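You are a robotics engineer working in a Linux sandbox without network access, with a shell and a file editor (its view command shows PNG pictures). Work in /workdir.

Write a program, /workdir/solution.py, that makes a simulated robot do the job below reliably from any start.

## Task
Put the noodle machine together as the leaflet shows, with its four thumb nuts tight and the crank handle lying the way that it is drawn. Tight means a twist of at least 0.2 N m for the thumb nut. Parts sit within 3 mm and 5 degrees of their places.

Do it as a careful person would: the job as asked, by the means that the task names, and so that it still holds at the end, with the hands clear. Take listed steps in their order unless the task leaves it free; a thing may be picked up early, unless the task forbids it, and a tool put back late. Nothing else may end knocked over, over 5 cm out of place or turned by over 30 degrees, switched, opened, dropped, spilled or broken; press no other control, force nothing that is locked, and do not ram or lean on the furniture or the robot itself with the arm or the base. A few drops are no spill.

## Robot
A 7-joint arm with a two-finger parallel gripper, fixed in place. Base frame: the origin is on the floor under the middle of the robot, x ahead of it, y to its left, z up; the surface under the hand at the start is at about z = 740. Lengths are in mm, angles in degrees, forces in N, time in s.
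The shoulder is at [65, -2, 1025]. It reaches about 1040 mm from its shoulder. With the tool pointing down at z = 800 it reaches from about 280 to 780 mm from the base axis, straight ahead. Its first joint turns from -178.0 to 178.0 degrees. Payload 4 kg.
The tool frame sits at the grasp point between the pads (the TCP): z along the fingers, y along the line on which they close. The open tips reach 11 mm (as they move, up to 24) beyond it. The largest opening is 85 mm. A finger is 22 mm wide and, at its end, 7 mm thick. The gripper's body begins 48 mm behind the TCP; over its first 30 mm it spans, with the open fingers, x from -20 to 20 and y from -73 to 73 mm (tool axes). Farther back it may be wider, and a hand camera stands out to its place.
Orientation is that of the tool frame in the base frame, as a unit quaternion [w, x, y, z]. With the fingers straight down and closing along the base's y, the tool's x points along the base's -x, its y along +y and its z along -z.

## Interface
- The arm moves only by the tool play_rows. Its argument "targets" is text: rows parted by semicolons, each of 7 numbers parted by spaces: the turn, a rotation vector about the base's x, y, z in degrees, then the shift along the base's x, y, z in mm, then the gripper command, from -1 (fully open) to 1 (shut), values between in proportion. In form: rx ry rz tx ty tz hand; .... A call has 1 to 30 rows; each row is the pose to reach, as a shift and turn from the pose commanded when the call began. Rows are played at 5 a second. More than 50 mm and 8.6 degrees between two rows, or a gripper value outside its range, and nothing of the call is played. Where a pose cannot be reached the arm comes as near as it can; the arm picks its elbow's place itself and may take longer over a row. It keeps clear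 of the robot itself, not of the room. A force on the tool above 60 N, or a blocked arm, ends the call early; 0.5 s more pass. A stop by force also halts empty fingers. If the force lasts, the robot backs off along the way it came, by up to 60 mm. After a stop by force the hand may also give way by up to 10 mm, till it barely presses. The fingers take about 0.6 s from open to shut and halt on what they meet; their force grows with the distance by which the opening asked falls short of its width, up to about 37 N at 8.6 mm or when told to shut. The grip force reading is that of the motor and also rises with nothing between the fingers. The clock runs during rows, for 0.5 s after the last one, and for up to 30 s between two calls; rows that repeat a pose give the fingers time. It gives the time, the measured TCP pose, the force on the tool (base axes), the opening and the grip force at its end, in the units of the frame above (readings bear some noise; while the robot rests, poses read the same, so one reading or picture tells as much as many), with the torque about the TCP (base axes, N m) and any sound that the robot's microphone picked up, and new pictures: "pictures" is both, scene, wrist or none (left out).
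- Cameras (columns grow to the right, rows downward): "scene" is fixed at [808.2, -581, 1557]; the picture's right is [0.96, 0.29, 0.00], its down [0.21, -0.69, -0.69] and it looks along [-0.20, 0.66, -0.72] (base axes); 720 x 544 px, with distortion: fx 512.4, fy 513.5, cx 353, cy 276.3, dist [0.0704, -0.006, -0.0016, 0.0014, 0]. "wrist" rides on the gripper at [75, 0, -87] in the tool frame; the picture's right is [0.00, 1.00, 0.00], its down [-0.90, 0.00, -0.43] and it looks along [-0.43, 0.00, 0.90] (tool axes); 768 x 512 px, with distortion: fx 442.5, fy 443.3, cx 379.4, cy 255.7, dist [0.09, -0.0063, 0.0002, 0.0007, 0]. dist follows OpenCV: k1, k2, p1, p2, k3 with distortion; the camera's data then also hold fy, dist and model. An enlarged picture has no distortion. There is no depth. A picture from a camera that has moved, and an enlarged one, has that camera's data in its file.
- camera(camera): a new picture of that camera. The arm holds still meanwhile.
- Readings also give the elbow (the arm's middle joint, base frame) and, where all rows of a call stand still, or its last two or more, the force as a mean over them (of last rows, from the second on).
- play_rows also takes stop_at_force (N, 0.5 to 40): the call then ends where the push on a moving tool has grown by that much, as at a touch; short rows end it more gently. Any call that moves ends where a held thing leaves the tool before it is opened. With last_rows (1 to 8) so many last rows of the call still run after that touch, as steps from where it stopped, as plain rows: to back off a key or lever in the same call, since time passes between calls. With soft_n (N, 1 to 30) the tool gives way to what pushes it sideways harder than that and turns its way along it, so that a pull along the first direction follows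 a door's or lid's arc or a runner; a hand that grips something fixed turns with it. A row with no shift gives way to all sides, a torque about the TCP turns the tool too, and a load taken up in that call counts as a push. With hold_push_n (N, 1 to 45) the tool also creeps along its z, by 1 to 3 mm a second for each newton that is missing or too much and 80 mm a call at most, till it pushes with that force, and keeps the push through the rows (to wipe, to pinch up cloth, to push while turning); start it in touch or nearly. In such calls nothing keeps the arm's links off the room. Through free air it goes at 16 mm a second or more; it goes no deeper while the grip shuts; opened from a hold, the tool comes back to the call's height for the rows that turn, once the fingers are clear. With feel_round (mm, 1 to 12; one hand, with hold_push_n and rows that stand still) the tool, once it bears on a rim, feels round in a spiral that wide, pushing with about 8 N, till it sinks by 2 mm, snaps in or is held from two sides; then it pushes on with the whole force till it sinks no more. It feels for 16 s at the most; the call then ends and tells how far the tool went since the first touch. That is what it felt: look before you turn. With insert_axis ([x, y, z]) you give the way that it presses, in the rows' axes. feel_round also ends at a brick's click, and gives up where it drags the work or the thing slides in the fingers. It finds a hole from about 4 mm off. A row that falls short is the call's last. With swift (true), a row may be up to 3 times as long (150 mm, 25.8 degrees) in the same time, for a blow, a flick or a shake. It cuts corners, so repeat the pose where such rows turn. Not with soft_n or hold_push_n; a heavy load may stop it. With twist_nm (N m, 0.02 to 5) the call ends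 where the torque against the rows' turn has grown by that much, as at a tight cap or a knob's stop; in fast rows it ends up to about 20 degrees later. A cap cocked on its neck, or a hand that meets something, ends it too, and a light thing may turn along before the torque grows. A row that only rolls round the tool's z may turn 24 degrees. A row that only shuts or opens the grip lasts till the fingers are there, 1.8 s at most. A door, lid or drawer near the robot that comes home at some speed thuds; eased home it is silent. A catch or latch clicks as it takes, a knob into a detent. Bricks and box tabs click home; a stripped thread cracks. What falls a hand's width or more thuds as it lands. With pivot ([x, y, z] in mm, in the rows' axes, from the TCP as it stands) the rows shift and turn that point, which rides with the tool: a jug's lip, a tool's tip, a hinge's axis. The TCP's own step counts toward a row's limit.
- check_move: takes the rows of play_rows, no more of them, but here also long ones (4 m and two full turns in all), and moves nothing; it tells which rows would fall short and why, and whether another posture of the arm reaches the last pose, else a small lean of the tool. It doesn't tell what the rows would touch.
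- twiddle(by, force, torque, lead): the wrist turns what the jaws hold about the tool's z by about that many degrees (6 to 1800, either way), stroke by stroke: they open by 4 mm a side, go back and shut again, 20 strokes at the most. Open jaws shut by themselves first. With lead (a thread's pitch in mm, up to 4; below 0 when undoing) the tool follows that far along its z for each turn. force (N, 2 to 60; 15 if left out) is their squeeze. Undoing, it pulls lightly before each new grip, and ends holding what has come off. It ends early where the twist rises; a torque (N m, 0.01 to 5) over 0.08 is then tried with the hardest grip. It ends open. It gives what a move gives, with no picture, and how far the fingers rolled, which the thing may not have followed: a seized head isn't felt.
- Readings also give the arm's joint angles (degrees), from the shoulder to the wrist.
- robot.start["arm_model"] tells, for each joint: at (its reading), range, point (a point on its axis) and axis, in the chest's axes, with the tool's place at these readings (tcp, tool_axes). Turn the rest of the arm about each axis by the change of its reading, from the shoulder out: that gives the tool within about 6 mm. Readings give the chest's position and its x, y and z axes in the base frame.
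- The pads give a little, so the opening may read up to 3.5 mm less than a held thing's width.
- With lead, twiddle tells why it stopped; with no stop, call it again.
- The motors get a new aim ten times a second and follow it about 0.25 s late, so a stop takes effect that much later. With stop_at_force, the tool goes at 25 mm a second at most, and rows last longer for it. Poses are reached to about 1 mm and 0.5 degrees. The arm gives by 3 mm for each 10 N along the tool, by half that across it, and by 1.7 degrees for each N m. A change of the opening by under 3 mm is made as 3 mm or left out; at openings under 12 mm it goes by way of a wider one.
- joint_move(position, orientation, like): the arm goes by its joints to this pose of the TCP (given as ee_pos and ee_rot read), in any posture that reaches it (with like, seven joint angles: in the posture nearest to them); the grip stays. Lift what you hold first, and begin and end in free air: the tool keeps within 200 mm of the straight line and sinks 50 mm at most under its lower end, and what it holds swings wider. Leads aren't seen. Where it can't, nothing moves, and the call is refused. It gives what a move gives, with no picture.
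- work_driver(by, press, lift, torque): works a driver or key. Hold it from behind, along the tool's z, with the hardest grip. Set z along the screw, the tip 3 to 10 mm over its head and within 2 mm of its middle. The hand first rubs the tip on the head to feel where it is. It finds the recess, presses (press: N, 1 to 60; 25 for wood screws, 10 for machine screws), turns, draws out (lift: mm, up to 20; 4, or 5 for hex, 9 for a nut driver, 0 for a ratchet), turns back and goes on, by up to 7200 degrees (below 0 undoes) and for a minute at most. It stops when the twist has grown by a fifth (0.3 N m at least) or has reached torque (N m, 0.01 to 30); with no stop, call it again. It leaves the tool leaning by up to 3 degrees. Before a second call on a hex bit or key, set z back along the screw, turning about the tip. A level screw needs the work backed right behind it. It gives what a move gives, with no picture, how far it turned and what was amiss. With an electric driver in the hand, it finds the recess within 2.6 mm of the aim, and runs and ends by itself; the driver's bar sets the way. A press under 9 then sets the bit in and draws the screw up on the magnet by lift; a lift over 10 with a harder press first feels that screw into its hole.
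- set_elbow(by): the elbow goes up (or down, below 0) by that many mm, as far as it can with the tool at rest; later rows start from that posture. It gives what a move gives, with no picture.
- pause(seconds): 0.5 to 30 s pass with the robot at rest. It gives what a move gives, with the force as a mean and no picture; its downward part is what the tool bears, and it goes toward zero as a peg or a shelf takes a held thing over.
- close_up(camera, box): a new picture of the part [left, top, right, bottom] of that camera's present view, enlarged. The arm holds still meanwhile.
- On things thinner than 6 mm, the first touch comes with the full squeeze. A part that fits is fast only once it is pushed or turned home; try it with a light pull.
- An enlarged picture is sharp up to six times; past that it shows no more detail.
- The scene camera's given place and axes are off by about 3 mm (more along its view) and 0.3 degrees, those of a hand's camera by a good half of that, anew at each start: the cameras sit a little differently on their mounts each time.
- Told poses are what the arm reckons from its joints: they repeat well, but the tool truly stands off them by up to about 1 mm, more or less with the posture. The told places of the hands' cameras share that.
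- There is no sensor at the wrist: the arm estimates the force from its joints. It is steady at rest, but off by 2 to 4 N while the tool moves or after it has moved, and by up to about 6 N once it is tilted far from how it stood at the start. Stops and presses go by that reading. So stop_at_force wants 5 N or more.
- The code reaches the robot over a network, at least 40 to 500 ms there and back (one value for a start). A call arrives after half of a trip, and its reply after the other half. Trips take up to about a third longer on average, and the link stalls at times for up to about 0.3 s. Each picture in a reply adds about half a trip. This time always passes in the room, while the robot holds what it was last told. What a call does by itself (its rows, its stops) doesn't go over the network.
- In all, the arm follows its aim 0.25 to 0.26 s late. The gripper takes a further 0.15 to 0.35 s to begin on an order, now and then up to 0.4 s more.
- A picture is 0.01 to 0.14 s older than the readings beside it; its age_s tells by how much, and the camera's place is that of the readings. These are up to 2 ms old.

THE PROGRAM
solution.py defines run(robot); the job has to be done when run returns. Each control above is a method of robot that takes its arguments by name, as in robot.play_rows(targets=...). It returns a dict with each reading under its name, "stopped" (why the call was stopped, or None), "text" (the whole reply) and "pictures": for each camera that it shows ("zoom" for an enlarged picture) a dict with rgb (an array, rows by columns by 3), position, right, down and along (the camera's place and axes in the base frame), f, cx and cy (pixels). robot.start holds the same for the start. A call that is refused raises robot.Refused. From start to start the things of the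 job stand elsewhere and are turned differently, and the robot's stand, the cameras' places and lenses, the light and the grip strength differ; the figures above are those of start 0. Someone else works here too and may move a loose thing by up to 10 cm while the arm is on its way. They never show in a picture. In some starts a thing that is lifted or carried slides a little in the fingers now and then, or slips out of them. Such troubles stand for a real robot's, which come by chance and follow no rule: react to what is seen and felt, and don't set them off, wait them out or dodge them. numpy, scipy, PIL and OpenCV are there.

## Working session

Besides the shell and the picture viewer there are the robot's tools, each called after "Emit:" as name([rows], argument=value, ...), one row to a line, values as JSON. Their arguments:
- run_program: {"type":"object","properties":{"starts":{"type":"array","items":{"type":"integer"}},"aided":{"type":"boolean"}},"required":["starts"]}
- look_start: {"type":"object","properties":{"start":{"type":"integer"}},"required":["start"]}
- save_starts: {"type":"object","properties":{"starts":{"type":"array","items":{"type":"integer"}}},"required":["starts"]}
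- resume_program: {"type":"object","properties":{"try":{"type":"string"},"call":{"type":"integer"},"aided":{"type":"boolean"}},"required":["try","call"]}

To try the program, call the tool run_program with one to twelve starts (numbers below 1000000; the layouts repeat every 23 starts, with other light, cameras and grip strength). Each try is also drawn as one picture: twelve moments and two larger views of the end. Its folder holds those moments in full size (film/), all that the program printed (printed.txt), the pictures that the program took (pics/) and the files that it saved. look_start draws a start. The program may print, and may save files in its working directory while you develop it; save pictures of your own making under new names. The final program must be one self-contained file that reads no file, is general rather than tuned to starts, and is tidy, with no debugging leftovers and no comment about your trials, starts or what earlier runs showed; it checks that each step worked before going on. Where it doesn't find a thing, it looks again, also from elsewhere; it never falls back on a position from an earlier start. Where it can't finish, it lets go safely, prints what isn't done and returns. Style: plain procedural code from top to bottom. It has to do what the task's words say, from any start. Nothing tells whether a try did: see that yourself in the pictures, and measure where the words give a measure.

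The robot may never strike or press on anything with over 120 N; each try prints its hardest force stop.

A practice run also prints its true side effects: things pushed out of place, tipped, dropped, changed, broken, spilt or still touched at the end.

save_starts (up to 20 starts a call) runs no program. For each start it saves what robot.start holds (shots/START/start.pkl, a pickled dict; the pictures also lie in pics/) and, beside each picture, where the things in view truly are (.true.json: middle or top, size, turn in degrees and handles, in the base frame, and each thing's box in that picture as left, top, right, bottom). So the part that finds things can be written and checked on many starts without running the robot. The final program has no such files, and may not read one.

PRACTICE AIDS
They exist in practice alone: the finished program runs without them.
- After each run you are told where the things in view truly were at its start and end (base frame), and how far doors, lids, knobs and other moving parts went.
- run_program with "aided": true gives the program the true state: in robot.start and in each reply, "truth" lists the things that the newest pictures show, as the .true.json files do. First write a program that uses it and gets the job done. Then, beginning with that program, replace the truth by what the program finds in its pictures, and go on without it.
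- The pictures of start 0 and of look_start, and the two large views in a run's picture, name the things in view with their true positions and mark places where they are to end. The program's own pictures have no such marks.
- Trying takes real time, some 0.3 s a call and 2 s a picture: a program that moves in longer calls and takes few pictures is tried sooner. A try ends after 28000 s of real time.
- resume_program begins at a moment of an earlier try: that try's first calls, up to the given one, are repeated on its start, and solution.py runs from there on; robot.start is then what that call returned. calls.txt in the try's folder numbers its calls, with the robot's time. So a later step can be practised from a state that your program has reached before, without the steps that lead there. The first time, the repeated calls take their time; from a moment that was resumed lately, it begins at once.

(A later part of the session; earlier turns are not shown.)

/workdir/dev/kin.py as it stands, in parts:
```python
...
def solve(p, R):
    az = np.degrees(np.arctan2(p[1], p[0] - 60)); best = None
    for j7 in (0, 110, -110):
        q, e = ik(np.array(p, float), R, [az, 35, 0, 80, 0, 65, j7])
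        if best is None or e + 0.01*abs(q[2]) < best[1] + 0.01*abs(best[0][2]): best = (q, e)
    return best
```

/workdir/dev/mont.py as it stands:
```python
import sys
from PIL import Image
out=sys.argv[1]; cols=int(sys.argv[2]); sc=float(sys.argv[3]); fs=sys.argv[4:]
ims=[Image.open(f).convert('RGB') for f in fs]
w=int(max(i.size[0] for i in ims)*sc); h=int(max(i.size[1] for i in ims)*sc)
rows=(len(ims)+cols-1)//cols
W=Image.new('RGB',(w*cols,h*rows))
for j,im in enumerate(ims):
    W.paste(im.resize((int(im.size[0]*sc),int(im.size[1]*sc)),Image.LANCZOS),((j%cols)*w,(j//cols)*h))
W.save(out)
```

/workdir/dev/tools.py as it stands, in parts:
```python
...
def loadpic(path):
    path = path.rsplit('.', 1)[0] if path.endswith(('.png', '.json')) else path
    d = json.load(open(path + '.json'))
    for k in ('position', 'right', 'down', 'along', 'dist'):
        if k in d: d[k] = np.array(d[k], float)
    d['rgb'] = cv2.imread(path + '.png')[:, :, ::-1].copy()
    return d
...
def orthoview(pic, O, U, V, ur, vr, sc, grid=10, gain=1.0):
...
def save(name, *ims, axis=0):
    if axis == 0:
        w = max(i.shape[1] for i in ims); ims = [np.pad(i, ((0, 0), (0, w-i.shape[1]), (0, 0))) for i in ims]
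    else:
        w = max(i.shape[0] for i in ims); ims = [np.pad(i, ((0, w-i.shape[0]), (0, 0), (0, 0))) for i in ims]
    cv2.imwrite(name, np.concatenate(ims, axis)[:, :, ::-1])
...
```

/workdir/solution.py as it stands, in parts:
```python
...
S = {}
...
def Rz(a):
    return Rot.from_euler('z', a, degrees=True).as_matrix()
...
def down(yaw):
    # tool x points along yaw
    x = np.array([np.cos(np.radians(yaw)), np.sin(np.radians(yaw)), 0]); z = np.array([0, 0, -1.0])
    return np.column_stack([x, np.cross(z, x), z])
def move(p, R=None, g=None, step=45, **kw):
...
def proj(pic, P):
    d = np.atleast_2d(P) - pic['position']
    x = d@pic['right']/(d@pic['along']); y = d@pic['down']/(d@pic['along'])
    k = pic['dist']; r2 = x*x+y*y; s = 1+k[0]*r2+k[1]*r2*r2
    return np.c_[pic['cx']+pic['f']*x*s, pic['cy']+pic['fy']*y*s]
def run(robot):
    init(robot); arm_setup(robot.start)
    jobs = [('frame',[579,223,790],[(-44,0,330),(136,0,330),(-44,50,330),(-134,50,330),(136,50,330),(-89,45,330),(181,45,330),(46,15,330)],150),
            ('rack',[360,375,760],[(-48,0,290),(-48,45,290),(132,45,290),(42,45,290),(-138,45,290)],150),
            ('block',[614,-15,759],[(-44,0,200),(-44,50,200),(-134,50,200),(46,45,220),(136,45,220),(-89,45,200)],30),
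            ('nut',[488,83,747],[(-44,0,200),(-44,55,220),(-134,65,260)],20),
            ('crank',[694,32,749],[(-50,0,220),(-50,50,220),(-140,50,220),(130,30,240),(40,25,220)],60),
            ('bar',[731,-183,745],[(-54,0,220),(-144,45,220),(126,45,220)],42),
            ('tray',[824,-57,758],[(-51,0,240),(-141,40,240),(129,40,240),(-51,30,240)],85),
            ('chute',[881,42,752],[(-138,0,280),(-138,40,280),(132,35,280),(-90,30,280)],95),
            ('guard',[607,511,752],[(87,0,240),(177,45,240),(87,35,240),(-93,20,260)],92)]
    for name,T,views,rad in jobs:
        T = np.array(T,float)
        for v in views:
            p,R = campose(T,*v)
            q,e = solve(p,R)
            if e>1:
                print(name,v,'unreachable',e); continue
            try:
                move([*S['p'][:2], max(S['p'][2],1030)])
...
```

View /tmp/a.png

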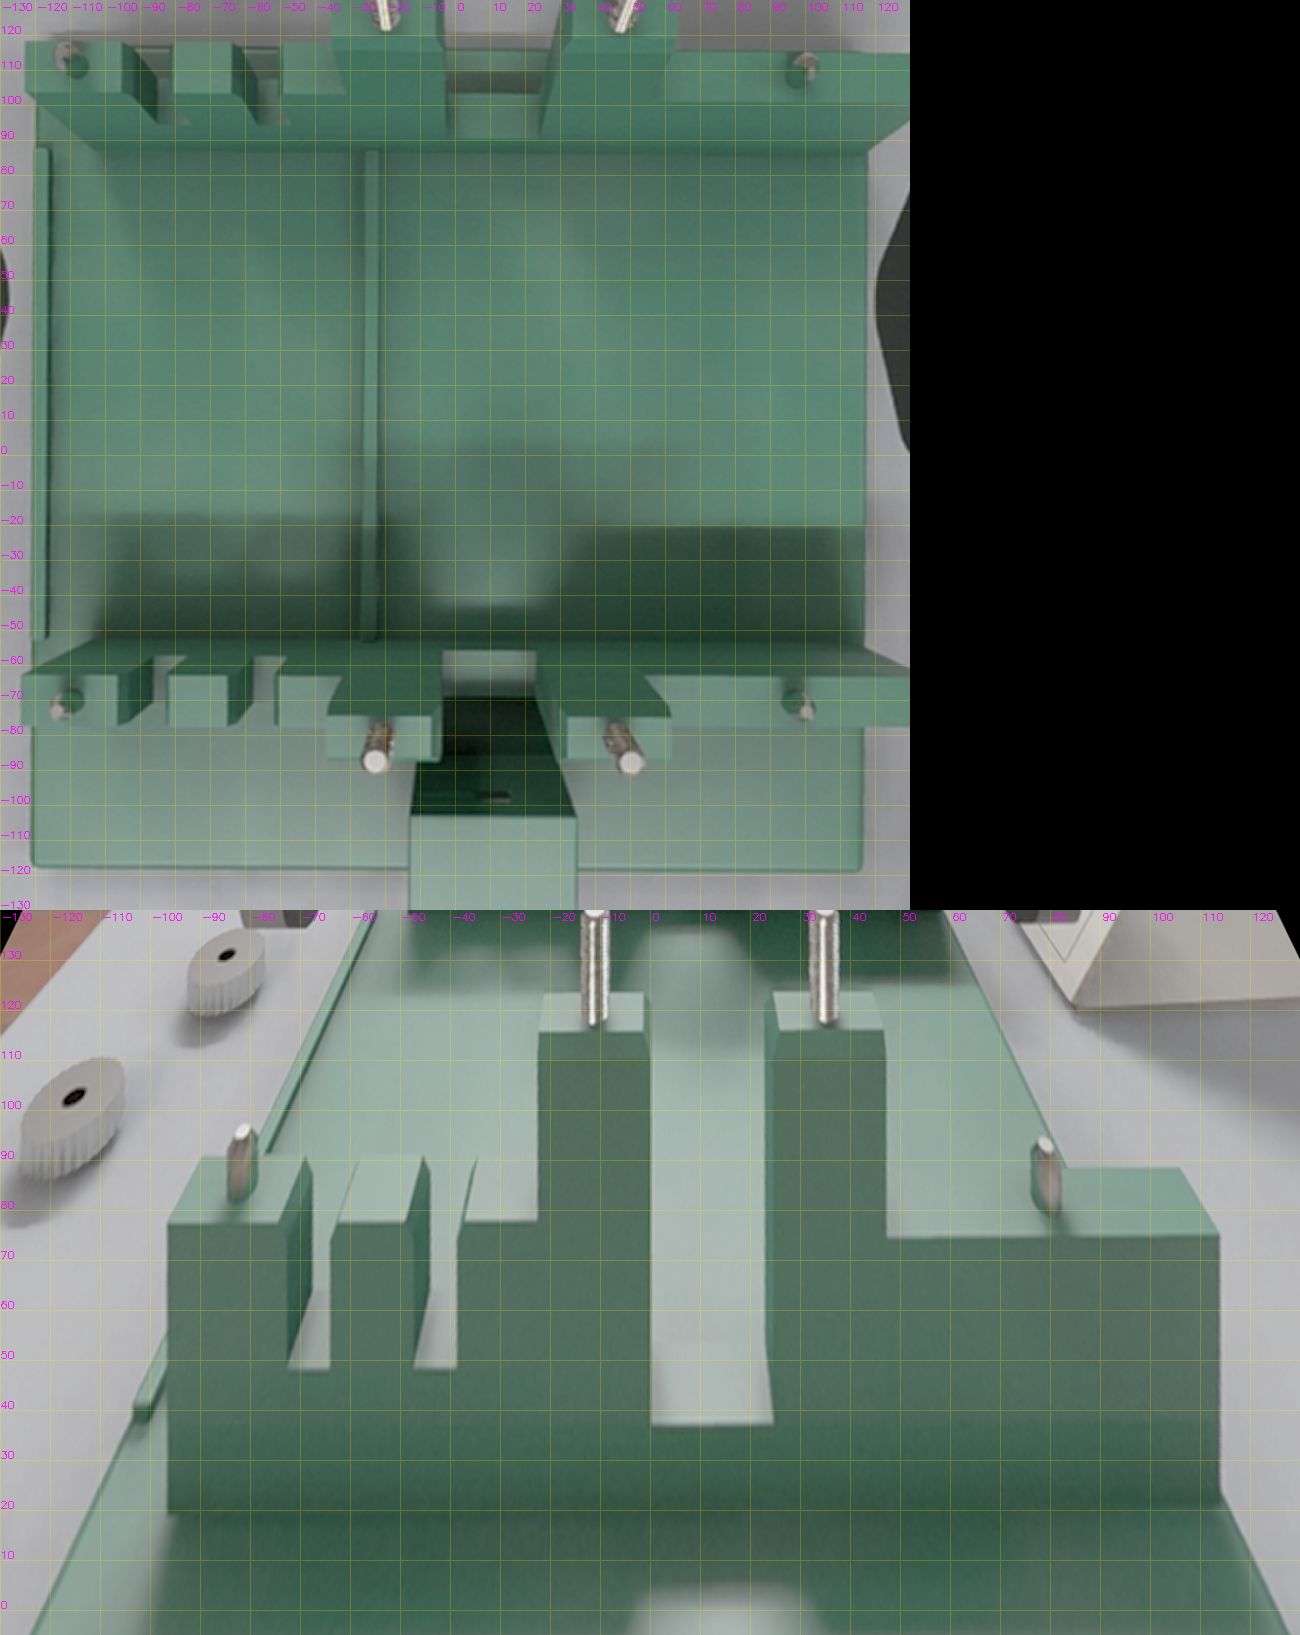

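```bash
cd /workdir; mkdir -p src; cat > src/a_geometry.py <<'EOF'
import itertools

import cv2
import numpy as np
from scipy.spatial import ConvexHull
from scipy.spatial.transform import Rotation

# ---------------------------------------------------------------- poses and solids


def turn(vector):
    """Rotation matrix of a rotation vector in degrees."""
    return cv2.Rodrigues(np.radians(np.asarray(vector, float)))[0]


def turn_of(matrix):
    return Rotation.from_matrix(matrix[:3, :3]).as_rotvec(degrees=True)


def pose(x=0.0, y=0.0, z=0.0, yaw=0.0, pitch=0.0, roll=0.0):
    T = np.eye(4)
    T[:3, :3] = turn([0, 0, yaw]) @ turn([0, pitch, 0]) @ turn([roll, 0, 0])
    T[:3, 3] = x, y, z
    return T


def inverse(T):
    out = np.eye(4)
    out[:3, :3] = T[:3, :3].T
    out[:3, 3] = -T[:3, :3].T @ T[:3, 3]
    return out


def apply(T, points):
    return np.asarray(points, float) @ T[:3, :3].T + T[:3, 3]


def shifted(T, vector):
    out = T.copy()
    out[:3, 3] += vector
    return out


def nudge(step):
    """Pose of a small step: three shifts and a rotation vector."""
    T = np.eye(4)
    T[:3, :3] = turn(step[3:])
    T[:3, 3] = step[:3]
    return T


def step_of(T):
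    return np.r_[T[:3, 3], turn_of(T)]


def heading(T, axis=0):
    return np.degrees(np.arctan2(T[1, axis], T[0, axis]))


def wrap(angle, period=360.0):
    return (angle + period / 2) % period - period / 2


def box(x0, x1, y0, y1, z0, z1):
    return np.array(list(itertools.product((x0, x1), (y0, y1), (z0, z1))), float)


def slab(x0, x1, outline):
    """A convex (y, z) outline drawn out along x."""
    return np.array([(x, y, z) for x in (x0, x1) for y, z in outline], float)


def lathe(profile, x=0.0, y=0.0, sides=32):
    """A convex (radius, z) profile turned about an upright axis."""
    angles = np.arange(sides) * 2 * np.pi / sides
    grow = 1 / np.cos(np.pi / sides) ** 0.75
    return np.array([(x + grow * r * np.cos(a), y + grow * r * np.sin(a), z) for r, z in profile for a in angles])


def along_x(points, y=0.0, z=0.0):
    return points[:, [2, 0, 1]] + [0, y, z]


def mirrored(solids, axis):
    flip = np.ones(3)
    flip[axis] = -1
    return solids + [s * flip for s in solids]


def depth_in(shape, points):
    """How far each point lies inside the shape; below zero it is outside."""
    height = points @ shape['planes'][:, :3].T + shape['planes'][:, 3]
    return -np.maximum.reduceat(height, shape['first'], axis=1).min(axis=1)


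def hull_shape(solids):
    planes = []
    for solid in solids:
        equations = ConvexHull(solid).equations
        planes.append(equations[np.unique(equations.round(3) + 0.0, axis=0, return_index=True)[1]])
    corners = np.vstack(solids)
    middle = (corners.min(0) + corners.max(0)) / 2
    return {'solids': solids, 'planes': np.vstack(planes), 'first': np.cumsum([0] + [len(p) for p in planes[:-1]]),
            'middle': middle, 'radius': np.linalg.norm(corners - middle, axis=1).max()}


def make_shape(solids, marks=(), spacing=2.0):
    """A union of convex solids, with points along its edges and along the closed lines marked on it."""
    shape = hull_shape(solids)
    lines, offset = [], 0
    for solid in solids:
        hull = ConvexHull(solid)
        for i, (corners, others) in enumerate(zip(hull.simplices, hull.neighbors)):
            for k, j in enumerate(others):
                n1, n2 = hull.equations[i, :3], hull.equations[j, :3]
                if j > i and n1 @ n2 < 0.9999:
                    lines.append((*(np.delete(corners, k) + offset), n1, n2, 0 if n1 @ n2 > 0.96 else 1))
        offset += len(solid)
    for mark in marks:
        lines += [(offset + k, offset + (k + 1) % len(mark), np.zeros(3), np.zeros(3), 2) for k in range(len(mark))]
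        offset += len(mark)
    corners = np.vstack(list(solids) + list(marks))
    rows = []
    for a, b, n1, n2, kind in lines:
        length = np.linalg.norm(corners[b] - corners[a])
        count = max(1, int(round(length / spacing)))
        rows += [(a, b, (k + 0.5) / count, *n1, *n2, kind, length / count) for k in range(count)]
    rows = np.array(rows)
    a, b = corners[rows[:, 0].astype(int)], corners[rows[:, 1].astype(int)]
    points = a + rows[:, 2:3] * (b - a)
    tangent = (b - a) / np.linalg.norm(b - a, axis=1)[:, None]
    side = np.cross(tangent, rows[:, 3:6])
    buried = sum(depth_in(shape, points + 0.2 * (np.cos(t) * rows[:, 3:6] + np.sin(t) * side)) > 0
                 for t in np.radians(np.arange(5, 360, 10)))
    kind = rows[:, 9]
    keep = (kind == 2) | (kind == 0) & (buried <= 18) | (kind == 1) & (abs(buried - 18) > 0) & (buried < 34)
    shape.update(points=points[keep], tangent=tangent[keep], n1=rows[keep, 3:6], n2=rows[keep, 6:9],
                 sharp=kind[keep] > 0, length=rows[keep, 10], source=rows[keep, :3])
    return shape


def blocked(shape, T, points, eye):
    """Which points the shape, standing at T, hides from the eye."""
    back = inverse(T)
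    points, eye = apply(back, points), apply(back, eye)
    rays = eye - points
    reach = np.linalg.norm(rays, axis=1)
    rays /= reach[:, None]
    near = np.linalg.norm(np.cross(shape['middle'] - points, rays), axis=1) < shape['radius']
    out = np.zeros(len(points), bool)
    if near.any():
        planes = shape['planes'].astype(np.float32)
        height = points[near].astype(np.float32) @ planes[:, :3].T + planes[:, 3] + 0.08
        slope = rays[near].astype(np.float32) @ planes[:, :3].T
        slope[slope == 0] = 1e-9
        cross = -height / slope
        enter = np.maximum.reduceat(np.where(slope < 0, cross, 0), shape['first'], axis=1)
        leave = np.minimum.reduceat(np.where(slope > 0, cross, np.inf), shape['first'], axis=1)
        out[near] = ((leave > np.maximum(enter, 0) + 0.05) & (enter < reach[near, None])).any(axis=1)
    return out
EOF
cat > src/c_vision.py <<'EOF'


# ---------------------------------------------------------------- fitting shapes to pictures


def make_view(picture):
    """A picture with its camera's pose, its lens and its colour gradients."""
    T = np.eye(4)
    T[:3, :3] = Rotation.from_matrix(np.column_stack([picture[k] for k in ('right', 'down', 'along')])).as_matrix()
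    T[:3, 3] = picture['position']
    smooth = cv2.GaussianBlur(picture['rgb'].astype(np.float32), (0, 0), 0.8)
    toned = 16 * np.sqrt(smooth + 12)
    gx = cv2.Sobel(toned, cv2.CV_32F, 1, 0, scale=0.125)
    gy = cv2.Sobel(toned, cv2.CV_32F, 0, 1, scale=0.125)
    tensor = np.dstack([(gx * gx).mean(2), (gx * gy).mean(2), (gy * gy).mean(2)])
    grain = float(np.sqrt(np.percentile(tensor[..., 0] + tensor[..., 2], 30)))
    return {'told': T, 'T': T, 'rgb': smooth, 'tensor': tensor, 'grain': max(grain, 0.25), 'hand': [],
            'lens': (picture['f'], picture.get('fy', picture['f']), picture['cx'], picture['cy']),
            'dist': np.array(picture.get('dist', np.zeros(5)), float)}


def project(view, points):
    local = (points - view['T'][:3, 3]) @ view['T'][:3, :3]
    depth = np.maximum(local[..., 2], 1.0)
    x, y = np.clip(local[..., 0] / depth, -1.5, 1.5), np.clip(local[..., 1] / depth, -1.5, 1.5)
    k, (fx, fy, cx, cy) = view['dist'], view['lens']
    r2 = x * x + y * y
    gain = 1 + k[0] * r2 + k[1] * r2 * r2
    return np.stack([cx + fx * (x * gain + 2 * k[2] * x * y + k[3] * (r2 + 2 * x * x)),
                     cy + fy * (y * gain + k[2] * (r2 + 2 * y * y) + 2 * k[3] * x * y)], -1)


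def in_picture(view, pixels, margin=4):
    rows, columns = view['rgb'].shape[:2]
    return ((pixels > margin) & (pixels < [columns - 1 - margin, rows - 1 - margin])).all(-1)


def read(image, pixels, how=cv2.INTER_LINEAR):
    pixels = pixels.astype(np.float32)
    return cv2.remap(image, pixels[..., 0], pixels[..., 1], how, borderMode=cv2.BORDER_REPLICATE)


def visible_edges(shape, T, view, others=()):
    """Indices of the shape's edge points that the view shows."""
    eye = view['T'][:3, 3]
    sight = apply(inverse(T), eye) - shape['points']
    outline = (shape['n1'] * sight).sum(1) * (shape['n2'] * sight).sum(1) < 0
    across = np.linalg.norm(np.cross(shape['tangent'], sight), axis=1) > 0.25 * np.linalg.norm(sight, axis=1)
    points = apply(T, shape['points'])
    index = np.flatnonzero((shape['sharp'] | outline) & across & in_picture(view, project(view, points)))
    for blocker, place in [(shape, T), *view['hand'], *others]:
        index = index[~blocked(blocker, place, points[index], eye)]
    return index


def edge_profiles(shape, T, view, index, span):
    """Edge strength across each projected edge point, in steps of half a pixel."""
    points = apply(T, shape['points'][index])
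    pixels = project(view, points)
    run = project(view, points + 0.1 * shape['tangent'][index] @ T[:3, :3].T) - pixels
    scale = np.linalg.norm(run, axis=1)
    run /= scale[:, None]
    normal = run[:, ::-1] * [1, -1]
    offsets = np.arange(-2 * span, 2 * span + 1) / 2
    line = pixels[:, None] + offsets[:, None] * normal[:, None]
    tensor = sum(read(view['tensor'], line + k * run[:, None], cv2.INTER_CUBIC) for k in (-1, 0, 1)) / 3
    nx, ny = normal[:, :1], normal[:, 1:]
    over = tensor[..., 0] * nx * nx + 2 * tensor[..., 1] * nx * ny + tensor[..., 2] * ny * ny
    lengthwise = tensor[..., 0] + tensor[..., 2] - over
    strength = np.sqrt(np.maximum(over, 0))
    pure = np.maximum(strength - 1.5 * np.sqrt(np.maximum(lengthwise, 0)) - view['grain'], 0)
    before, here, after = strength[:, :-2], strength[:, 1:-1], strength[:, 2:]
    peak = (here > before) & (here >= after) & in_picture(view, line[:, 1:-1], 2)
    where = offsets[1:-1] + 0.25 * (before - after) / np.minimum(before + after - 2 * here, -1e-6) * peak
    worth = peak * pure[:, 1:-1] / (pure[:, 1:-1] + 1.0 + 2 * view['grain'])
    weight = np.minimum(1.0, 10 * scale * shape['length'][index] / 4)
    return {'points': points, 'pixels': pixels, 'normal': normal, 'where': where, 'worth': worth, 'weight': weight}


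def nearest_edges(profile, width):
    """The best edge near each point: its offset in pixels and how much it counts."""
    merit = profile['worth'] * np.exp(-0.5 * (profile['where'] / width) ** 2)
    best = merit.argmax(1)[:, None]
    return np.take_along_axis(profile['where'], best, 1)[:, 0], np.take_along_axis(merit, best, 1)[:, 0]


def sensitivity(view, profile, pivot):
    """Pixels across each edge for each mm and degree that the shape moves in the pivot's axes."""
    local = apply(inverse(pivot), profile['points'])
    moved = [project(view, apply(pivot @ nudge(0.02 * step), local)) for step in np.eye(6)]
    return np.column_stack([((m - profile['pixels']) * profile['normal']).sum(1) / 0.02 for m in moved])


def coarse_step(shape, T, views, indices, pivot, reach):
    """The step within the given reach (mm and degrees in the pivot's axes) that lays most edges on edges."""
    free = np.flatnonzero(reach)
    slopes = [sensitivity(v, edge_profiles(shape, T, v, i, 2), pivot)[:, free] for v, i in zip(views, indices)]
    typical = np.percentile(abs(np.vstack(slopes)), 80, axis=0) * reach[free]
    pitch = max(1.2, (np.prod(2 * typical + 1) / 6000) ** (1 / len(free)))
    axes = [np.linspace(-r, r, 2 * int(np.ceil(t / pitch)) + 1) for r, t in zip(reach[free], typical)]
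    grid = np.stack(np.meshgrid(*axes), -1).reshape(-1, len(free)).astype(np.float32)
    score = np.zeros(len(grid))
    for view, index, slope in zip(views, indices, slopes):
        pick = np.linspace(0, len(index) - 1, min(len(index), 500)).astype(int)
        span = int(min(90, (abs(slope) @ reach[free]).max())) + 3
        profile = edge_profiles(shape, T, view, index[pick], span)
        near = profile['worth'].astype(np.float32)
        for k in range(1, int(3 * pitch) + 1):
            fade = profile['worth'] * np.exp(-0.5 * (k / (1.5 * pitch)) ** 2)
            near[:, k:] = np.maximum(near[:, k:], fade[:, :-k])
            near[:, :-k] = np.maximum(near[:, :-k], fade[:, k:])
        near = (near - 0.5 * near.mean(1, keepdims=True)) * profile['weight'][:, None]
        column = np.clip(np.rint(2 * grid @ slope[pick].T.astype(np.float32)).astype(int) + 2 * span - 1, 0, 4 * span - 2)
        score += near[np.arange(len(pick)), column].sum(1)
    step = np.zeros(6)
    step[free] = grid[np.argmax(score * (1 - 0.03 * ((grid / reach[free]) ** 2).sum(1)))]
    return step


def fit(shape, T, views, spread, reach=None, pivot=None, others=()):
    """Fit the shape's pose to the views. Returns it with the share of its edges that lie on edges.

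    spread says how far each of the six motions may go, and reach how far to search first, both in the pivot's axes.
    """
    pivot = T if pivot is None else pivot
    local = inverse(pivot) @ T
    step = np.zeros(6)
    stiffness = np.diag(1 / np.maximum(spread, 1e-4) ** 2)
    for stage, width in enumerate((0, 3.0, 2.0, 1.4, 1.0, 0.8, 0.8)):
        now = pivot @ nudge(step)
        if stage < 4:
            indices = [visible_edges(shape, now @ local, view, others) for view in views]
            views, indices = [v for v, i in zip(views, indices) if len(i) > 5], [i for i in indices if len(i) > 5]
            if not views:
                return T, 0.0
        if stage == 0:
            if reach is not None:
                step = coarse_step(shape, T, views, indices, pivot, np.array(reach, float))
            continue
        matrix, vector, found, total = stiffness.copy(), -stiffness @ step, 0.0, 0.0
        for view, index in zip(views, indices):
            profile = edge_profiles(shape, now @ local, view, index, int(2.5 * width) + 1)
            offset, merit = nearest_edges(profile, width)
            slope = sensitivity(view, profile, now)
            weight = merit * profile['weight']
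            matrix += slope.T @ (slope * weight[:, None])
            vector += slope.T @ (offset * weight)
            found += weight.sum()
            total += profile['weight'].sum()
        step = step + np.linalg.solve(matrix, vector)
    return pivot @ nudge(step) @ local, found / total
EOF
cat > dev/bundle.py <<'EOF'
# parametric bundle fit of dimensions (development only)
exec(open('/workdir/dev/tools.py').read()); exec(open('/workdir/src/a_geometry.py').read()); exec(open('/workdir/src/c_vision.py').read())
CAM = np.eye(4); CAM[:3,:3] = Rotation.from_matrix(np.array([[0,1,0],[-0.9031,0,-0.4294],[-0.4294,0,0.9031]]).T).as_matrix(); CAM[:3,3]=[75,0,-87]
HAND0 = hull_shape(mirrored([box(-13,13,41,53,-32,13), box(-20,20,38,75,-70,-22)],1))
def getview(path, he=None):
    v = make_view(loadpic(path))
    if he is not None: v['T'] = v['told'] @ nudge(he)
    if 'scene' not in path: v['hand'] = [(HAND0, v['T'] @ inverse(CAM))]
    v['name']=path
    return v
def draw(view, items, sc=1, gain=1.4, crop=None):
    im = np.clip(255*(view['rgb']/255)**(1/gain),0,255).astype(np.uint8)
    im = cv2.resize(im,None,fx=sc,fy=sc,interpolation=cv2.INTER_CUBIC); allp=[]
    for shape,T in items:
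        idx = visible_edges(shape,T,view,[it for it in items if it[1] is not T])
        if not len(idx): continue
        pr = edge_profiles(shape,T,view,idx,3); off,m = nearest_edges(pr,1.0); allp.append(pr['pixels'])
        for p,mm in zip(pr['pixels'],m):
            q=((p+0.5)*sc-0.5)*16
            cv2.circle(im,(int(q[0]),int(q[1])),12,(0,255,255) if mm>0.25 else (255,0,0),-1,cv2.LINE_AA,4)
    if crop and allp:
        a=np.vstack(allp); lo=np.maximum(0,(a.min(0)-crop)*sc).astype(int); hi=((a.max(0)+crop)*sc).astype(int)
        im=im[lo[1]:hi[1],lo[0]:hi[0]]
    return im
def bundle(builder, par, T, views, he, free_he=False, spacing=2.0, widths=(4,3,2.5,2,1.5,1.2,1,1), fixed=(), pose_sig=(5,5,0.01,0.001,0.001,3), vs=(0.4,0.05), psig=3.0):
    par=dict(par); names=[n for n in par if n not in fixed]; p0=np.array([par[n] for n in names],float)
    nv=len(views); dv=np.zeros((nv,6)); he=np.array(he,float); n=len(names); st=np.zeros(6); T0=T.copy(); he0=he.copy()
    for width in widths:
        solids,marks=builder(par); shape=make_shape(solids,marks,spacing)
        src=shape['source']; ia,ib=src[:,0].astype(int),src[:,1].astype(int)
        dP=[]
        for nme in names:
            q=dict(par); q[nme]+=0.02; s2,m2=builder(q); c=np.vstack(list(s2)+list(m2))
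            dP.append((c[ia]+src[:,2:3]*(c[ib]-c[ia])-shape['points'])/0.02)
        N=n+12+6*nv
        sig=np.r_[np.full(n,psig),pose_sig,([2,2,2,.25,.25,.25] if free_he else [1e-4]*6),np.tile([vs[0]]*3+[vs[1]]*3,nv)]
        cur=np.r_[np.array([par[k] for k in names])-p0,st,he-he0,dv.ravel()]
        H=np.diag(1/sig**2); b=-cur/sig**2; sc=[]
        for k,v in enumerate(views):
            v['T']=v['told']@nudge(he)@nudge(dv[k])
            idx=visible_edges(shape,T,v)
            if len(idx)<5: sc.append(0); continue
            zoom=max(1,(v['lens'][0]/443)**0.5)
            pr=edge_profiles(shape,T,v,idx,int(2.5*width*zoom)+1); off,m=nearest_edges(pr,width*zoom)
            J=np.zeros((len(idx),N))
            for j in range(n):
                J[:,j]=((project(v,pr['points']+0.02*dP[j][idx]@T[:3,:3].T)-pr['pixels'])*pr['normal']).sum(1)/0.02
            J[:,n:n+6]=sensitivity(v,pr,T); Jc=-sensitivity(v,pr,v['T'])
            J[:,n+6:n+12]=Jc; J[:,n+12+6*k:n+18+6*k]=Jc
            w=m*pr['weight']; H+=J.T@(J*w[:,None]); b+=J.T@(off*w); sc.append(w.sum()/pr['weight'].sum())
        d=np.linalg.solve(H,b)
        for j,k in enumerate(names): par[k]+=d[j]
        st+=d[n:n+6]; T=T0@nudge(st); he+=d[n+6:n+12]; dv+=d[n+12:].reshape(nv,6)
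    sd=np.sqrt(np.diag(np.linalg.inv(H)))
    print(', '.join(f'{k}={par[k]:.2f}' + ('' if sd[j]<0.3 else f'(+-{sd[j]:.1f})') for j,k in enumerate(names)))
    print('pose',T[:3,3],round(heading(T),2),'he',he,'scores',np.array(sc),'dv max',abs(dv).max(0))
    for k,v in enumerate(views): v['T']=v['told']@nudge(he)@nudge(dv[k])
    solids,marks=builder(par)
    return par,T,he,make_shape(solids,marks,spacing)
EOF
cat > dev/fit_frame.py <<'EOF'
exec(open('/workdir/dev/bundle.py').read())
from types import SimpleNamespace as NS
def frame(par):
    p=NS(**par); a,b=p.wi,p.wo; h=p.sw; c=p.sc; zc=p.fh-p.sch
    wall=[box(a,b,p.y0,p.y1,p.bz,p.mz),
          box(a,b,p.y0,-p.mw,p.mz,p.sz),
          slab(a,b,[(p.y0,p.sz),(p.s1-h,p.sz),(p.s1-h,zc),(p.s1-h-c,p.fh),(p.y0,p.fh)]),
          slab(a,b,[(p.s1+h,p.sz),(p.s2-h,p.sz),(p.s2-h,zc),(p.s2-h-c,p.fh),(p.s1+h+c,p.fh),(p.s1+h,zc)]),
          slab(a,b,[(p.s2+h,p.sz),(-p.mw,p.sz),(-p.mw,p.fh),(p.s2+h+c,p.fh),(p.s2+h,zc)]),
          box(a,b,p.mw,p.y1,p.mz,p.rh),
          box(a,b,-p.to,-p.mw,p.fh,p.tc), box(a,b,p.mw,p.to,p.rh,p.tc)]
    wall+=mirrored([np.vstack([box(a,b,p.mw,p.to,p.tc,p.tc)[::2],box(a+p.cx,b-p.cx,p.mw+p.cy,p.to-p.co,p.th,p.th)[::2]])],1)
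    m=(a+b)/2
    wall+=[lathe([(p.sr,p.th),(p.sr,p.st-1),(p.sr-0.7,p.st)],m,s*p.sy) for s in (1,-1)]
    wall+=[lathe([(p.pr,z),(p.pr,z+p.pc),(p.pt,z+p.ph)],m,y) for y,z in ((p.gy,p.fh),(p.hy,p.rh))]
    solids=mirrored(wall,0)+[box(p.bx0,p.bx1,p.by0,p.by1,0,p.bz),box(p.gx0,p.gx1,-p.gw,p.gw,p.bz,p.gh),
        box(-p.rx,p.rx,p.r1-p.rw,p.r1+p.rw,p.bz,p.rz),box(-p.rx,p.rx,p.r2-p.rw,p.r2+p.rw,p.bz,p.rz)]
    return solids,[]
par=dict(wi=70,wo=82,sw=4.5,sc=2,sch=4,fh=72,y0=-110,y1=106,bz=10,mz=30,mw=12.5,sz=42,s1=-80,s2=-54,rh=68,to=36,tc=108,th=112,cx=1.5,cy=1.5,co=0.5,sr=3,st=133,sy=24,pr=3,pc=8,pt=1.5,ph=13,gy=-95,hy=71,bx0=-100,bx1=135,by0=-130,by1=107,gx0=103,gx1=135,gw=19,gh=70,rx=70,r1=-127,r2=-34,rw=2,rz=14)
if __name__=='__main__':
    P='runs/006_start0/pics/'
    views=[getview(P+f'{i:03d}_zoom') for i in (6,12,20,26,32,38,44)]
    T=pose(579,223,740,-44)@pose(-17.5,10.5)
    par,T,he,shape=bundle(frame,par,T,views,np.zeros(6),True,3.0,widths=(5,5,4,4,3,3,2,2,1.5,1.2,1,1))
    save('/tmp/a.png',draw(views[3],[(shape,T)],1.7,crop=10),draw(views[4],[(shape,T)],1.7,crop=10))
    pickle.dump((par,T,he),open('/tmp/frame.pkl','wb'))
EOF
time python3 dev/fit_frame.py
```

```text
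wi=70.56, wo=82.79(+-0.3), sw=4.58, sc=1.63, sch=4.39, fh=71.10, y0=-114.46(+-0.4), y1=107.19(+-0.4), bz=9.50, mz=28.07, mw=12.79, sz=40.37, s1=-84.82(+-0.3), s2=-58.26, rh=66.94, to=36.71, tc=104.85(+-0.4), th=109.01(+-0.4), cx=1.71, cy=1.67, co=-0.10, sr=2.68, st=131.69(+-0.5), sy=25.01, pr=2.07, pc=12.32, pt=1.44, ph=12.53, gy=-101.43(+-0.4), hy=72.82, bx0=-101.42(+-0.4), bx1=137.14(+-0.5), by0=-131.92(+-0.5), by1=109.08(+-0.4), gx0=103.57(+-0.4), gx1=130.79(+-0.5), gw=20.12, gh=72.87, rx=71.22(+-0.5), r1=-130.22(+-0.5), r2=-34.52, rw=1.73, rz=10.49
pose [574.56 243.74 740.  ] -44.28 he [-0.73 -1.35 -4.8  -0.05 -0.09 -0.09] scores [0.61 0.61 0.59 0.63 0.62 0.59 0.6 ] dv max [0.81 1.54 0.67 0.14 0.07 0.04]
real	0m11.166s
user	0m20.010s
sys	0m1.355s
```

View /tmp/a.png

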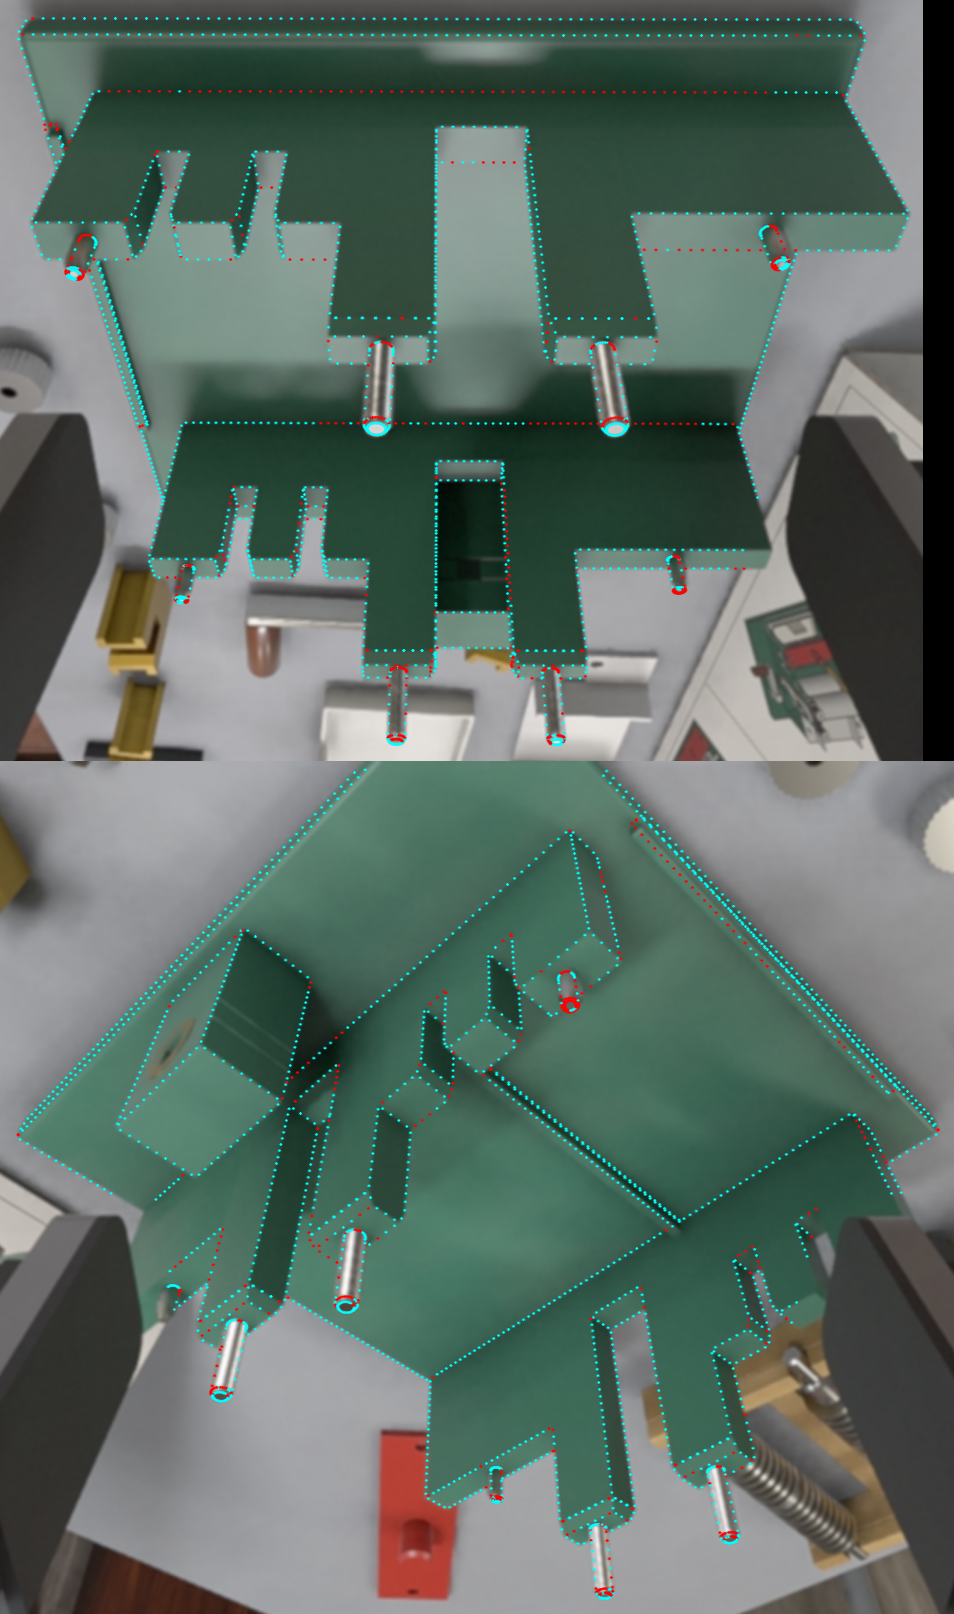

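```bash
cd /workdir; cat > /tmp/t.py <<'EOF'
__name__='x'
exec(open('/workdir/dev/fit_frame.py').read())
P='runs/006_start0/pics/'
views=[getview(P+f'{i:03d}_zoom') for i in (6,12,20,26,32,38,44)]
par,T,he=pickle.load(open('/tmp/frame.pkl','rb'))
par.update(wi=70,wo=82,st=133,bx0=-100,bx1=135,by0=-130,by1=108,bz=12,rz=16,r1=-127,rw=2,pr=3,pc=8,pt=1.5,ph=12,mz=30,sz=42,fh=72,rh=68,th=110,tc=106,gh=74,sr=3)
par,T,he,shape=bundle(frame,par,T,views,np.array([-0.7,-1.3,-1,0,0,0]),True,3.0,widths=(4,3,3,2,2,1.5,1.2,1,1),fixed=('wi','wo','st','sr','pr'),pose_sig=(5,5,1,0.01,0.01,3))
pickle.dump((par,T,he),open('/tmp/frame2.pkl','wb'))
ex,ey,ez=T[:3,:3].T; O=T[:3,3]
def pic(v):
    p=loadpic(v['name']); p['position']=v['T'][:3,3]; p['right'],p['down'],p['along']=v['T'][:3,:3].T; return p
a=orthoview(pic(views[4]),O+par['gx1']*ex,ey,ez,(-30,30),(0,80),8,5,gain=2)
b=orthoview(pic(views[3]),O-76*ex,ey,ez,(-140,-80),(0,90),8,5,gain=2)
c=orthoview(pic(views[6]),O+15*ez,ex,ey,(40,100),(-140,-60),8,5,gain=2)
save('/tmp/a.png',a,b,c,axis=1)
EOF
python3 /tmp/t.py
```

```text
sw=4.49, sc=1.67, sch=4.27, fh=72.46, y0=-113.55, y1=106.40, bz=11.25, mz=29.79, mw=12.68, sz=41.92, s1=-84.12, s2=-57.76, rh=68.40, to=36.42, tc=105.94, th=110.16, cx=1.63, cy=1.66, co=-0.08, sy=24.86, pc=9.19, pt=1.37, ph=12.14, gy=-101.12, hy=73.11, bx0=-100.35, bx1=135.94, by0=-130.61, by1=108.56, gx0=102.67, gx1=129.67, gw=19.96, gh=74.25, rx=69.75, r1=-127.38, r2=-33.60, rw=1.89, rz=16.43
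pose [574.27 243.42 741.13] -44.28 he [-0.74 -0.09 -4.45 -0.05 -0.09 -0.09] scores [0.6  0.6  0.6  0.61 0.62 0.6  0.62] dv max [0.28 0.43 0.66 0.04 0.11 0.05]
```

View /tmp/a.png

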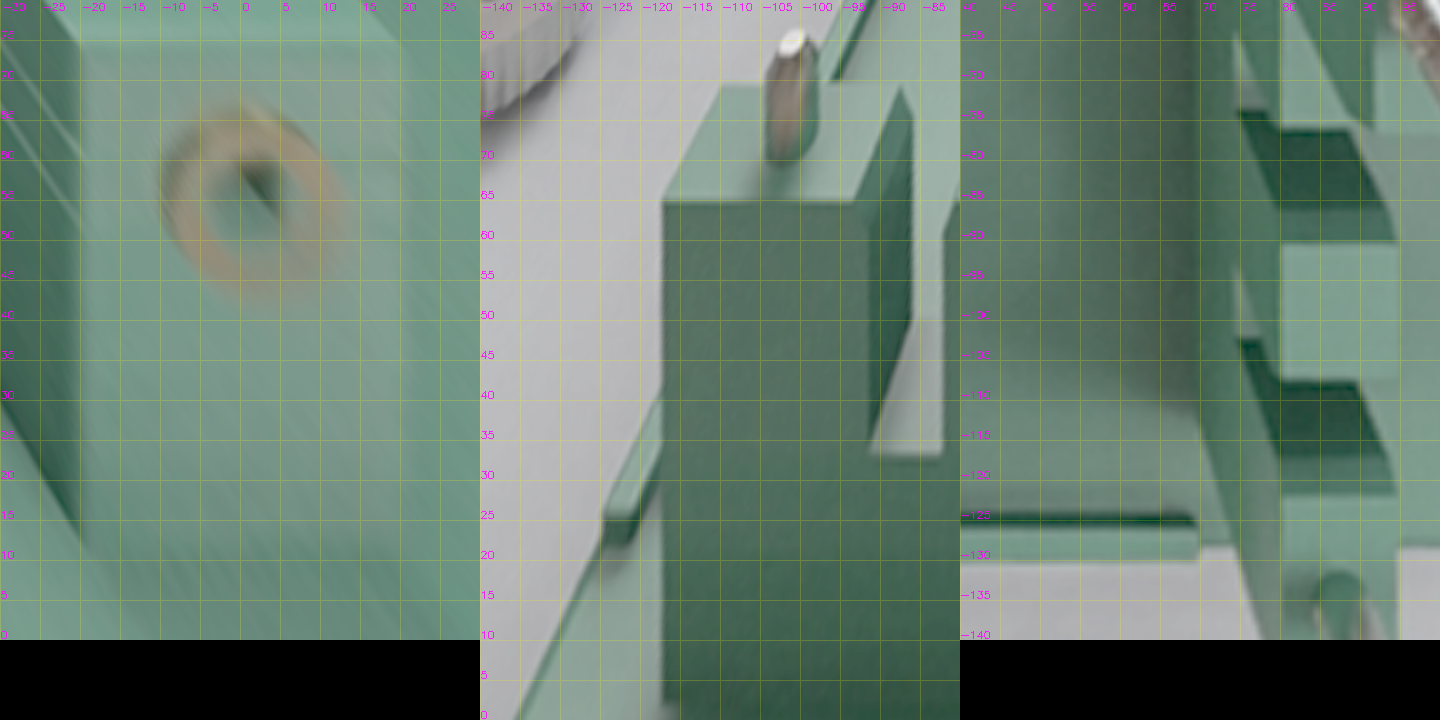

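```bash
cd /workdir; python3 - <<'EOF'
s=open('solution.py').read()
a=s.index("    jobs = ["); b=s.index("    for name,T,views,rad in jobs:")
s=s[:a]+"""    sp = robot.start['pictures']['scene']
    def hand(h=130):
        c = proj(sp, S['p']-S['R'][:,2]*90)[0]; k = h*sp['f']/np.linalg.norm(S['p']-sp['position'])
        robot.close_up(camera='scene', box=[int(c[0]-1.33*k),int(c[1]-k),int(c[0]+1.33*k),int(c[1]+k)])
    move([380,330,960])
    for yaw,g in ((166,-1),(76,-1),(76,0.5),(-14,0.5),(-14,-1)):
        move([380,330,960],down(yaw),g=g); move([380,330,960],down(yaw)); hand(150); robot.camera(camera='wrist'); print('hand',S['r']['ee_pos'],S['r']['ee_rot'],S['r']['grip_width'])
    Fm = np.array([393,411,740.])+Rz(-45)@[-17.5,11,0]
    jobs = [('tray',[613,145,758],[(-26,0,240),(-116,50,240),(154,50,240),(-26,35,240),(64,35,240)],80),
            ('chute',[703,226,752],[(-38,0,260),(-128,50,260),(142,40,260),(-80,40,260)],95),
            ('socket',Fm+Rz(-45)@[130,0,55],[(-45,60,200),(-70,55,200),(-20,55,200)],35),
            ('pin',Fm+Rz(-45)@[76,-100,75],[(-45,60,200),(-135,60,200)],35),
            ('stud',Fm+Rz(-45)@[76,0,115],[(-45,65,200),(-135,60,200)],40),
            ('rack',[135,540,760],[(-46,0,260),(-46,60,290),(134,60,290)],130),
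            ('gear',[130,407,764],[(-46,65,200),(-136,55,200),(-46,0,200)],40),
            ('rib',[245,560,764],[(-46,0,200),(44,55,200)],40),
            ]
"""+s[b:]
open('solution.py','w').write(s)
EOF
```

```text
(no output)
```

Emit:
run_program(starts=[3], aided=true)

```text
start 3: the program ran to its end; ended at 232 s after 117 calls; force stops 0; side effects: none; picture: runs/007_start3/film.png
truly, at the start (base frame, mm): noodle machine frame middle [393.0, 411.0, 806.0], turned -45.0 degrees; bearing block middle [567.0, 289.0, 759.0], turned -165.0 degrees; bearing block middle [280.0, 256.0, 759.0], turned 29.0 degrees; bearing block middle [547.0, 65.0, 759.0], turned 76.0 degrees; bearing block middle [580.0, 352.0, 759.0], turned -147.0 degrees; smooth roller middle [65.0, 470.0, 764.0], turned 44.0 degrees; ribbed roller middle [160.0, 565.0, 762.0], turned -137.0 degrees; clamp bar middle [410.0, 127.0, 745.0], turned 180.0 degrees; smooth roller middle [116.0, 518.0, 764.0], turned 44.0 degrees; ribbed roller middle [201.0, 603.0, 762.0], turned -137.0 degrees; clamp bar middle [529.0, -16.0, 745.0], turned 41.0 degrees; noodle catcher middle [613.0, 145.0, 758.0], turned -26.0 degrees; finger guard middle [315.0, 763.0, 752.0], turned -78.0 degrees; feed chute middle [703.0, 226.0, 752.0], turned -38.0 degrees; crank handle middle [476.0, 229.0, 749.0], turned 118.0 degrees; thumb nut middle [496.0, 619.0, 747.0], turned 110.0 degrees
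truly, at the end (base frame, mm): noodle machine frame middle [393.0, 411.0, 806.0], turned -45.0 degrees; bearing block middle [280.0, 256.0, 759.0], turned 29.0 degrees; bearing block middle [547.0, 65.0, 759.0], turned 76.0 degrees; smooth roller middle [65.0, 470.0, 764.0], turned 44.0 degrees; ribbed roller middle [160.0, 565.0, 762.0], turned -137.0 degrees; clamp bar middle [410.0, 127.0, 745.0], turned 180.0 degrees; smooth roller middle [116.0, 518.0, 764.0], turned 44.0 degrees; ribbed roller middle [201.0, 603.0, 762.0], turned -137.0 degrees; clamp bar middle [529.0, -16.0, 745.0], turned 41.0 degrees; noodle catcher middle [613.0, 145.0, 758.0], turned -26.0 degrees; finger guard middle [315.0, 763.0, 752.0], turned -78.0 degrees; crank handle middle [476.0, 229.0, 749.0], turned 118.0 degrees; thumb nut middle [328.0, 583.0, 747.0], turned 167.0 degrees; thumb nut middle [259.0, 323.0, 747.0], turned -115.0 degrees; thumb nut middle [359.0, 196.0, 747.0], turned -165.0 degrees; roller cradle middle [130.0, 537.0, 753.0], turned -47.0 degrees
1, 0.12, 0.993, 0.0] 85.1
hand [380.3, 330.0, 960.2] [0.002, 0.789, 0.615, -0.001] 85.1
hand [379.8, 329.7, 960.2] [-0.001, 0.787, 0.617, 0.001] 21.6
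hand [380.1, 330.6, 959.9] [-0.001, 0.993, -0.121, 0.002] 21.6
hand [380.2, 329.6, 959.6] [0.001, 0.992, -0.124, -0.003] 85.1
tray (-26, 0, 240) 31.2 [-1.  -0.2 -0.8] [36.8, 33.9, 9.5, 104.1, 46.9, 30.7, -94.1] [-0.5, 0.4, -0.1]
tray (-116, 50, 240) 39.5 [ 0.2 -0.1  0.6] [-3.1, 36.3, -1.9, 97.6, -22.2, 41.1, -98.0] [0.6, -0.6, -1.6]
tray (154, 50, 240) 56.9 [ 0.6 -0.5  0.1] [30.4, 34.0, 1.7, 102.2, 22.0, 36.1, 108.1] [0.0, -0.2, -0.1]
tray (-26, 35, 240) 70.4 [1.1 0.8 1.4] [10.5, 51.5, -0.1, 58.2, -0.8, 71.2, -36.5] [-0.7, -0.3, -0.3]
tray (64, 35, 240) 80.2 [ 0.1 -0.4  0.7] [18.4, 50.7, -2.1, 60.2, 2.7, 70.4, 43.5] [0.9, 0.8, -1.6]
chute (-38, 0, 260) 92.0 [0.4 0.4 0.3] [36.2, 49.6, 3.9, 66.9, 34.7, 57.3, -89.4] [-0.6, 1.1, 1.4]
chute (-128, 50, 260) 100.1 [ 0.4  0.5 -0.9] [7.9, 41.6, -0.4, 84.9, -16.4, 42.8, -125.1] [-0.1, 0.4, -1.2]
chute (142, 40, 260) 118.5 [-0.5 -0.2 -0.3] [27.8, 51.7, -1.4, 57.9, 7.8, 68.1, 110.6] [1.5, -0.1, -1.6]
chute (-80, 40, 260) refused it found no way there; nothing moved
socket (-45, 60, 200) 134.8 [-0.6  0.3  0.7] [18.9, 51.2, 0.5, 69.7, -25.4, 73.4, -53.1] [1.9, 0.9, -1.2]
socket (-70, 55, 200) 141.6 [-0.3  0.7 -0.5] [19.2, 40.2, -0.9, 90.0, -26.7, 53.1, -73.1] [1.4, 0.5, -1.2]
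socket (-20, 55, 200) 149.6 [-0.4 -0.5  0.1] [25.3, 57.1, -0.1, 53.2, -15.1, 85.3, -42.1] [1.5, -0.5, -0.3]
pin (-45, 60, 200) 157.8 [ 0.  -0.1 -0.3] [19.1, 37.2, -0.1, 95.5, -27.1, 62.6, -48.4] [0.9, 0.7, -1.6]
pin (-135, 60, 200) unreachable 5.63949729618659
stud (-45, 65, 200) 164.4 [-0.1 -0.4  0.5] [20.4, 47.0, -0.9, 70.4, -29.0, 78.2, -55.8] [1.2, 0.6, -0.7]
stud (-135, 60, 200) 175.4 [-0.5 -1.3 -1. ] [59.1, 17.7, 18.0, 122.4, -22.2, 15.3, -157.9] [0.5, 0.1, -1.5]
rack (-46, 0, 260) refused it found no way there; nothing moved
rack (-46, 60, 290) 186.7 [-0.1 -0.5 -0.2] [47.3, 33.2, -5.0, 106.8, -36.4, 42.5, -69.5] [1.6, 0.3, -0.8]
rack (134, 60, 290) unreachable 138.766311708417
gear (-46, 65, 200) 193.5 [-0.4 -0.  -0.3] [38.4, 34.2, -9.7, 127.8, -59.7, 30.7, -37.0] [0.5, 0.4, -0.8]
gear (-136, 55, 200) 209.5 [ 0.3  0.1 -0.1] [92.9, 25.5, -10.2, 133.6, 68.7, 24.0, 57.7] [1.1, 0.4, 0.9]
gear (-46, 0, 200) 228.3 [-0.4 -0.9 -0.9] [96.8, 46.7, 1.1, 84.3, 19.8, 77.4, -151.0] [1.4, 0.0, 0.0]
rib (-46, 0, 200) refused it found no way there; nothing moved
rib (44, 55, 200) unreachable 135.04662472959834
```

```bash
cd /workdir; P=runs/007_start3/pics; ls $P | grep zoom.png | tr '\n' ' '; L=($(ls $P/*zoom.png)); python3 dev/mont.py /tmp/a.png 3 0.7 ${L[@]:0:5}; python3 dev/mont.py /tmp/b.png 3 0.66 ${L[6]} ${L[7]} ${L[10]} ${L[11]} ${L[12]} ${L[13]} ${L[16]} ${L[17]} ${L[19]} ${L[20]} ${L[21]} ${L[22]}
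```

```text
004_zoom.png 009_zoom.png 014_zoom.png 019_zoom.png 023_zoom.png 031_zoom.png 037_zoom.png 043_zoom.png 049_zoom.png 055_zoom.png 061_zoom.png 067_zoom.png 073_zoom.png 082_zoom.png 088_zoom.png 094_zoom.png 100_zoom.png 105_zoom.png 111_zoom.png 120_zoom.png 125_zoom.png 132_zoom.png 138_zoom.png 
```

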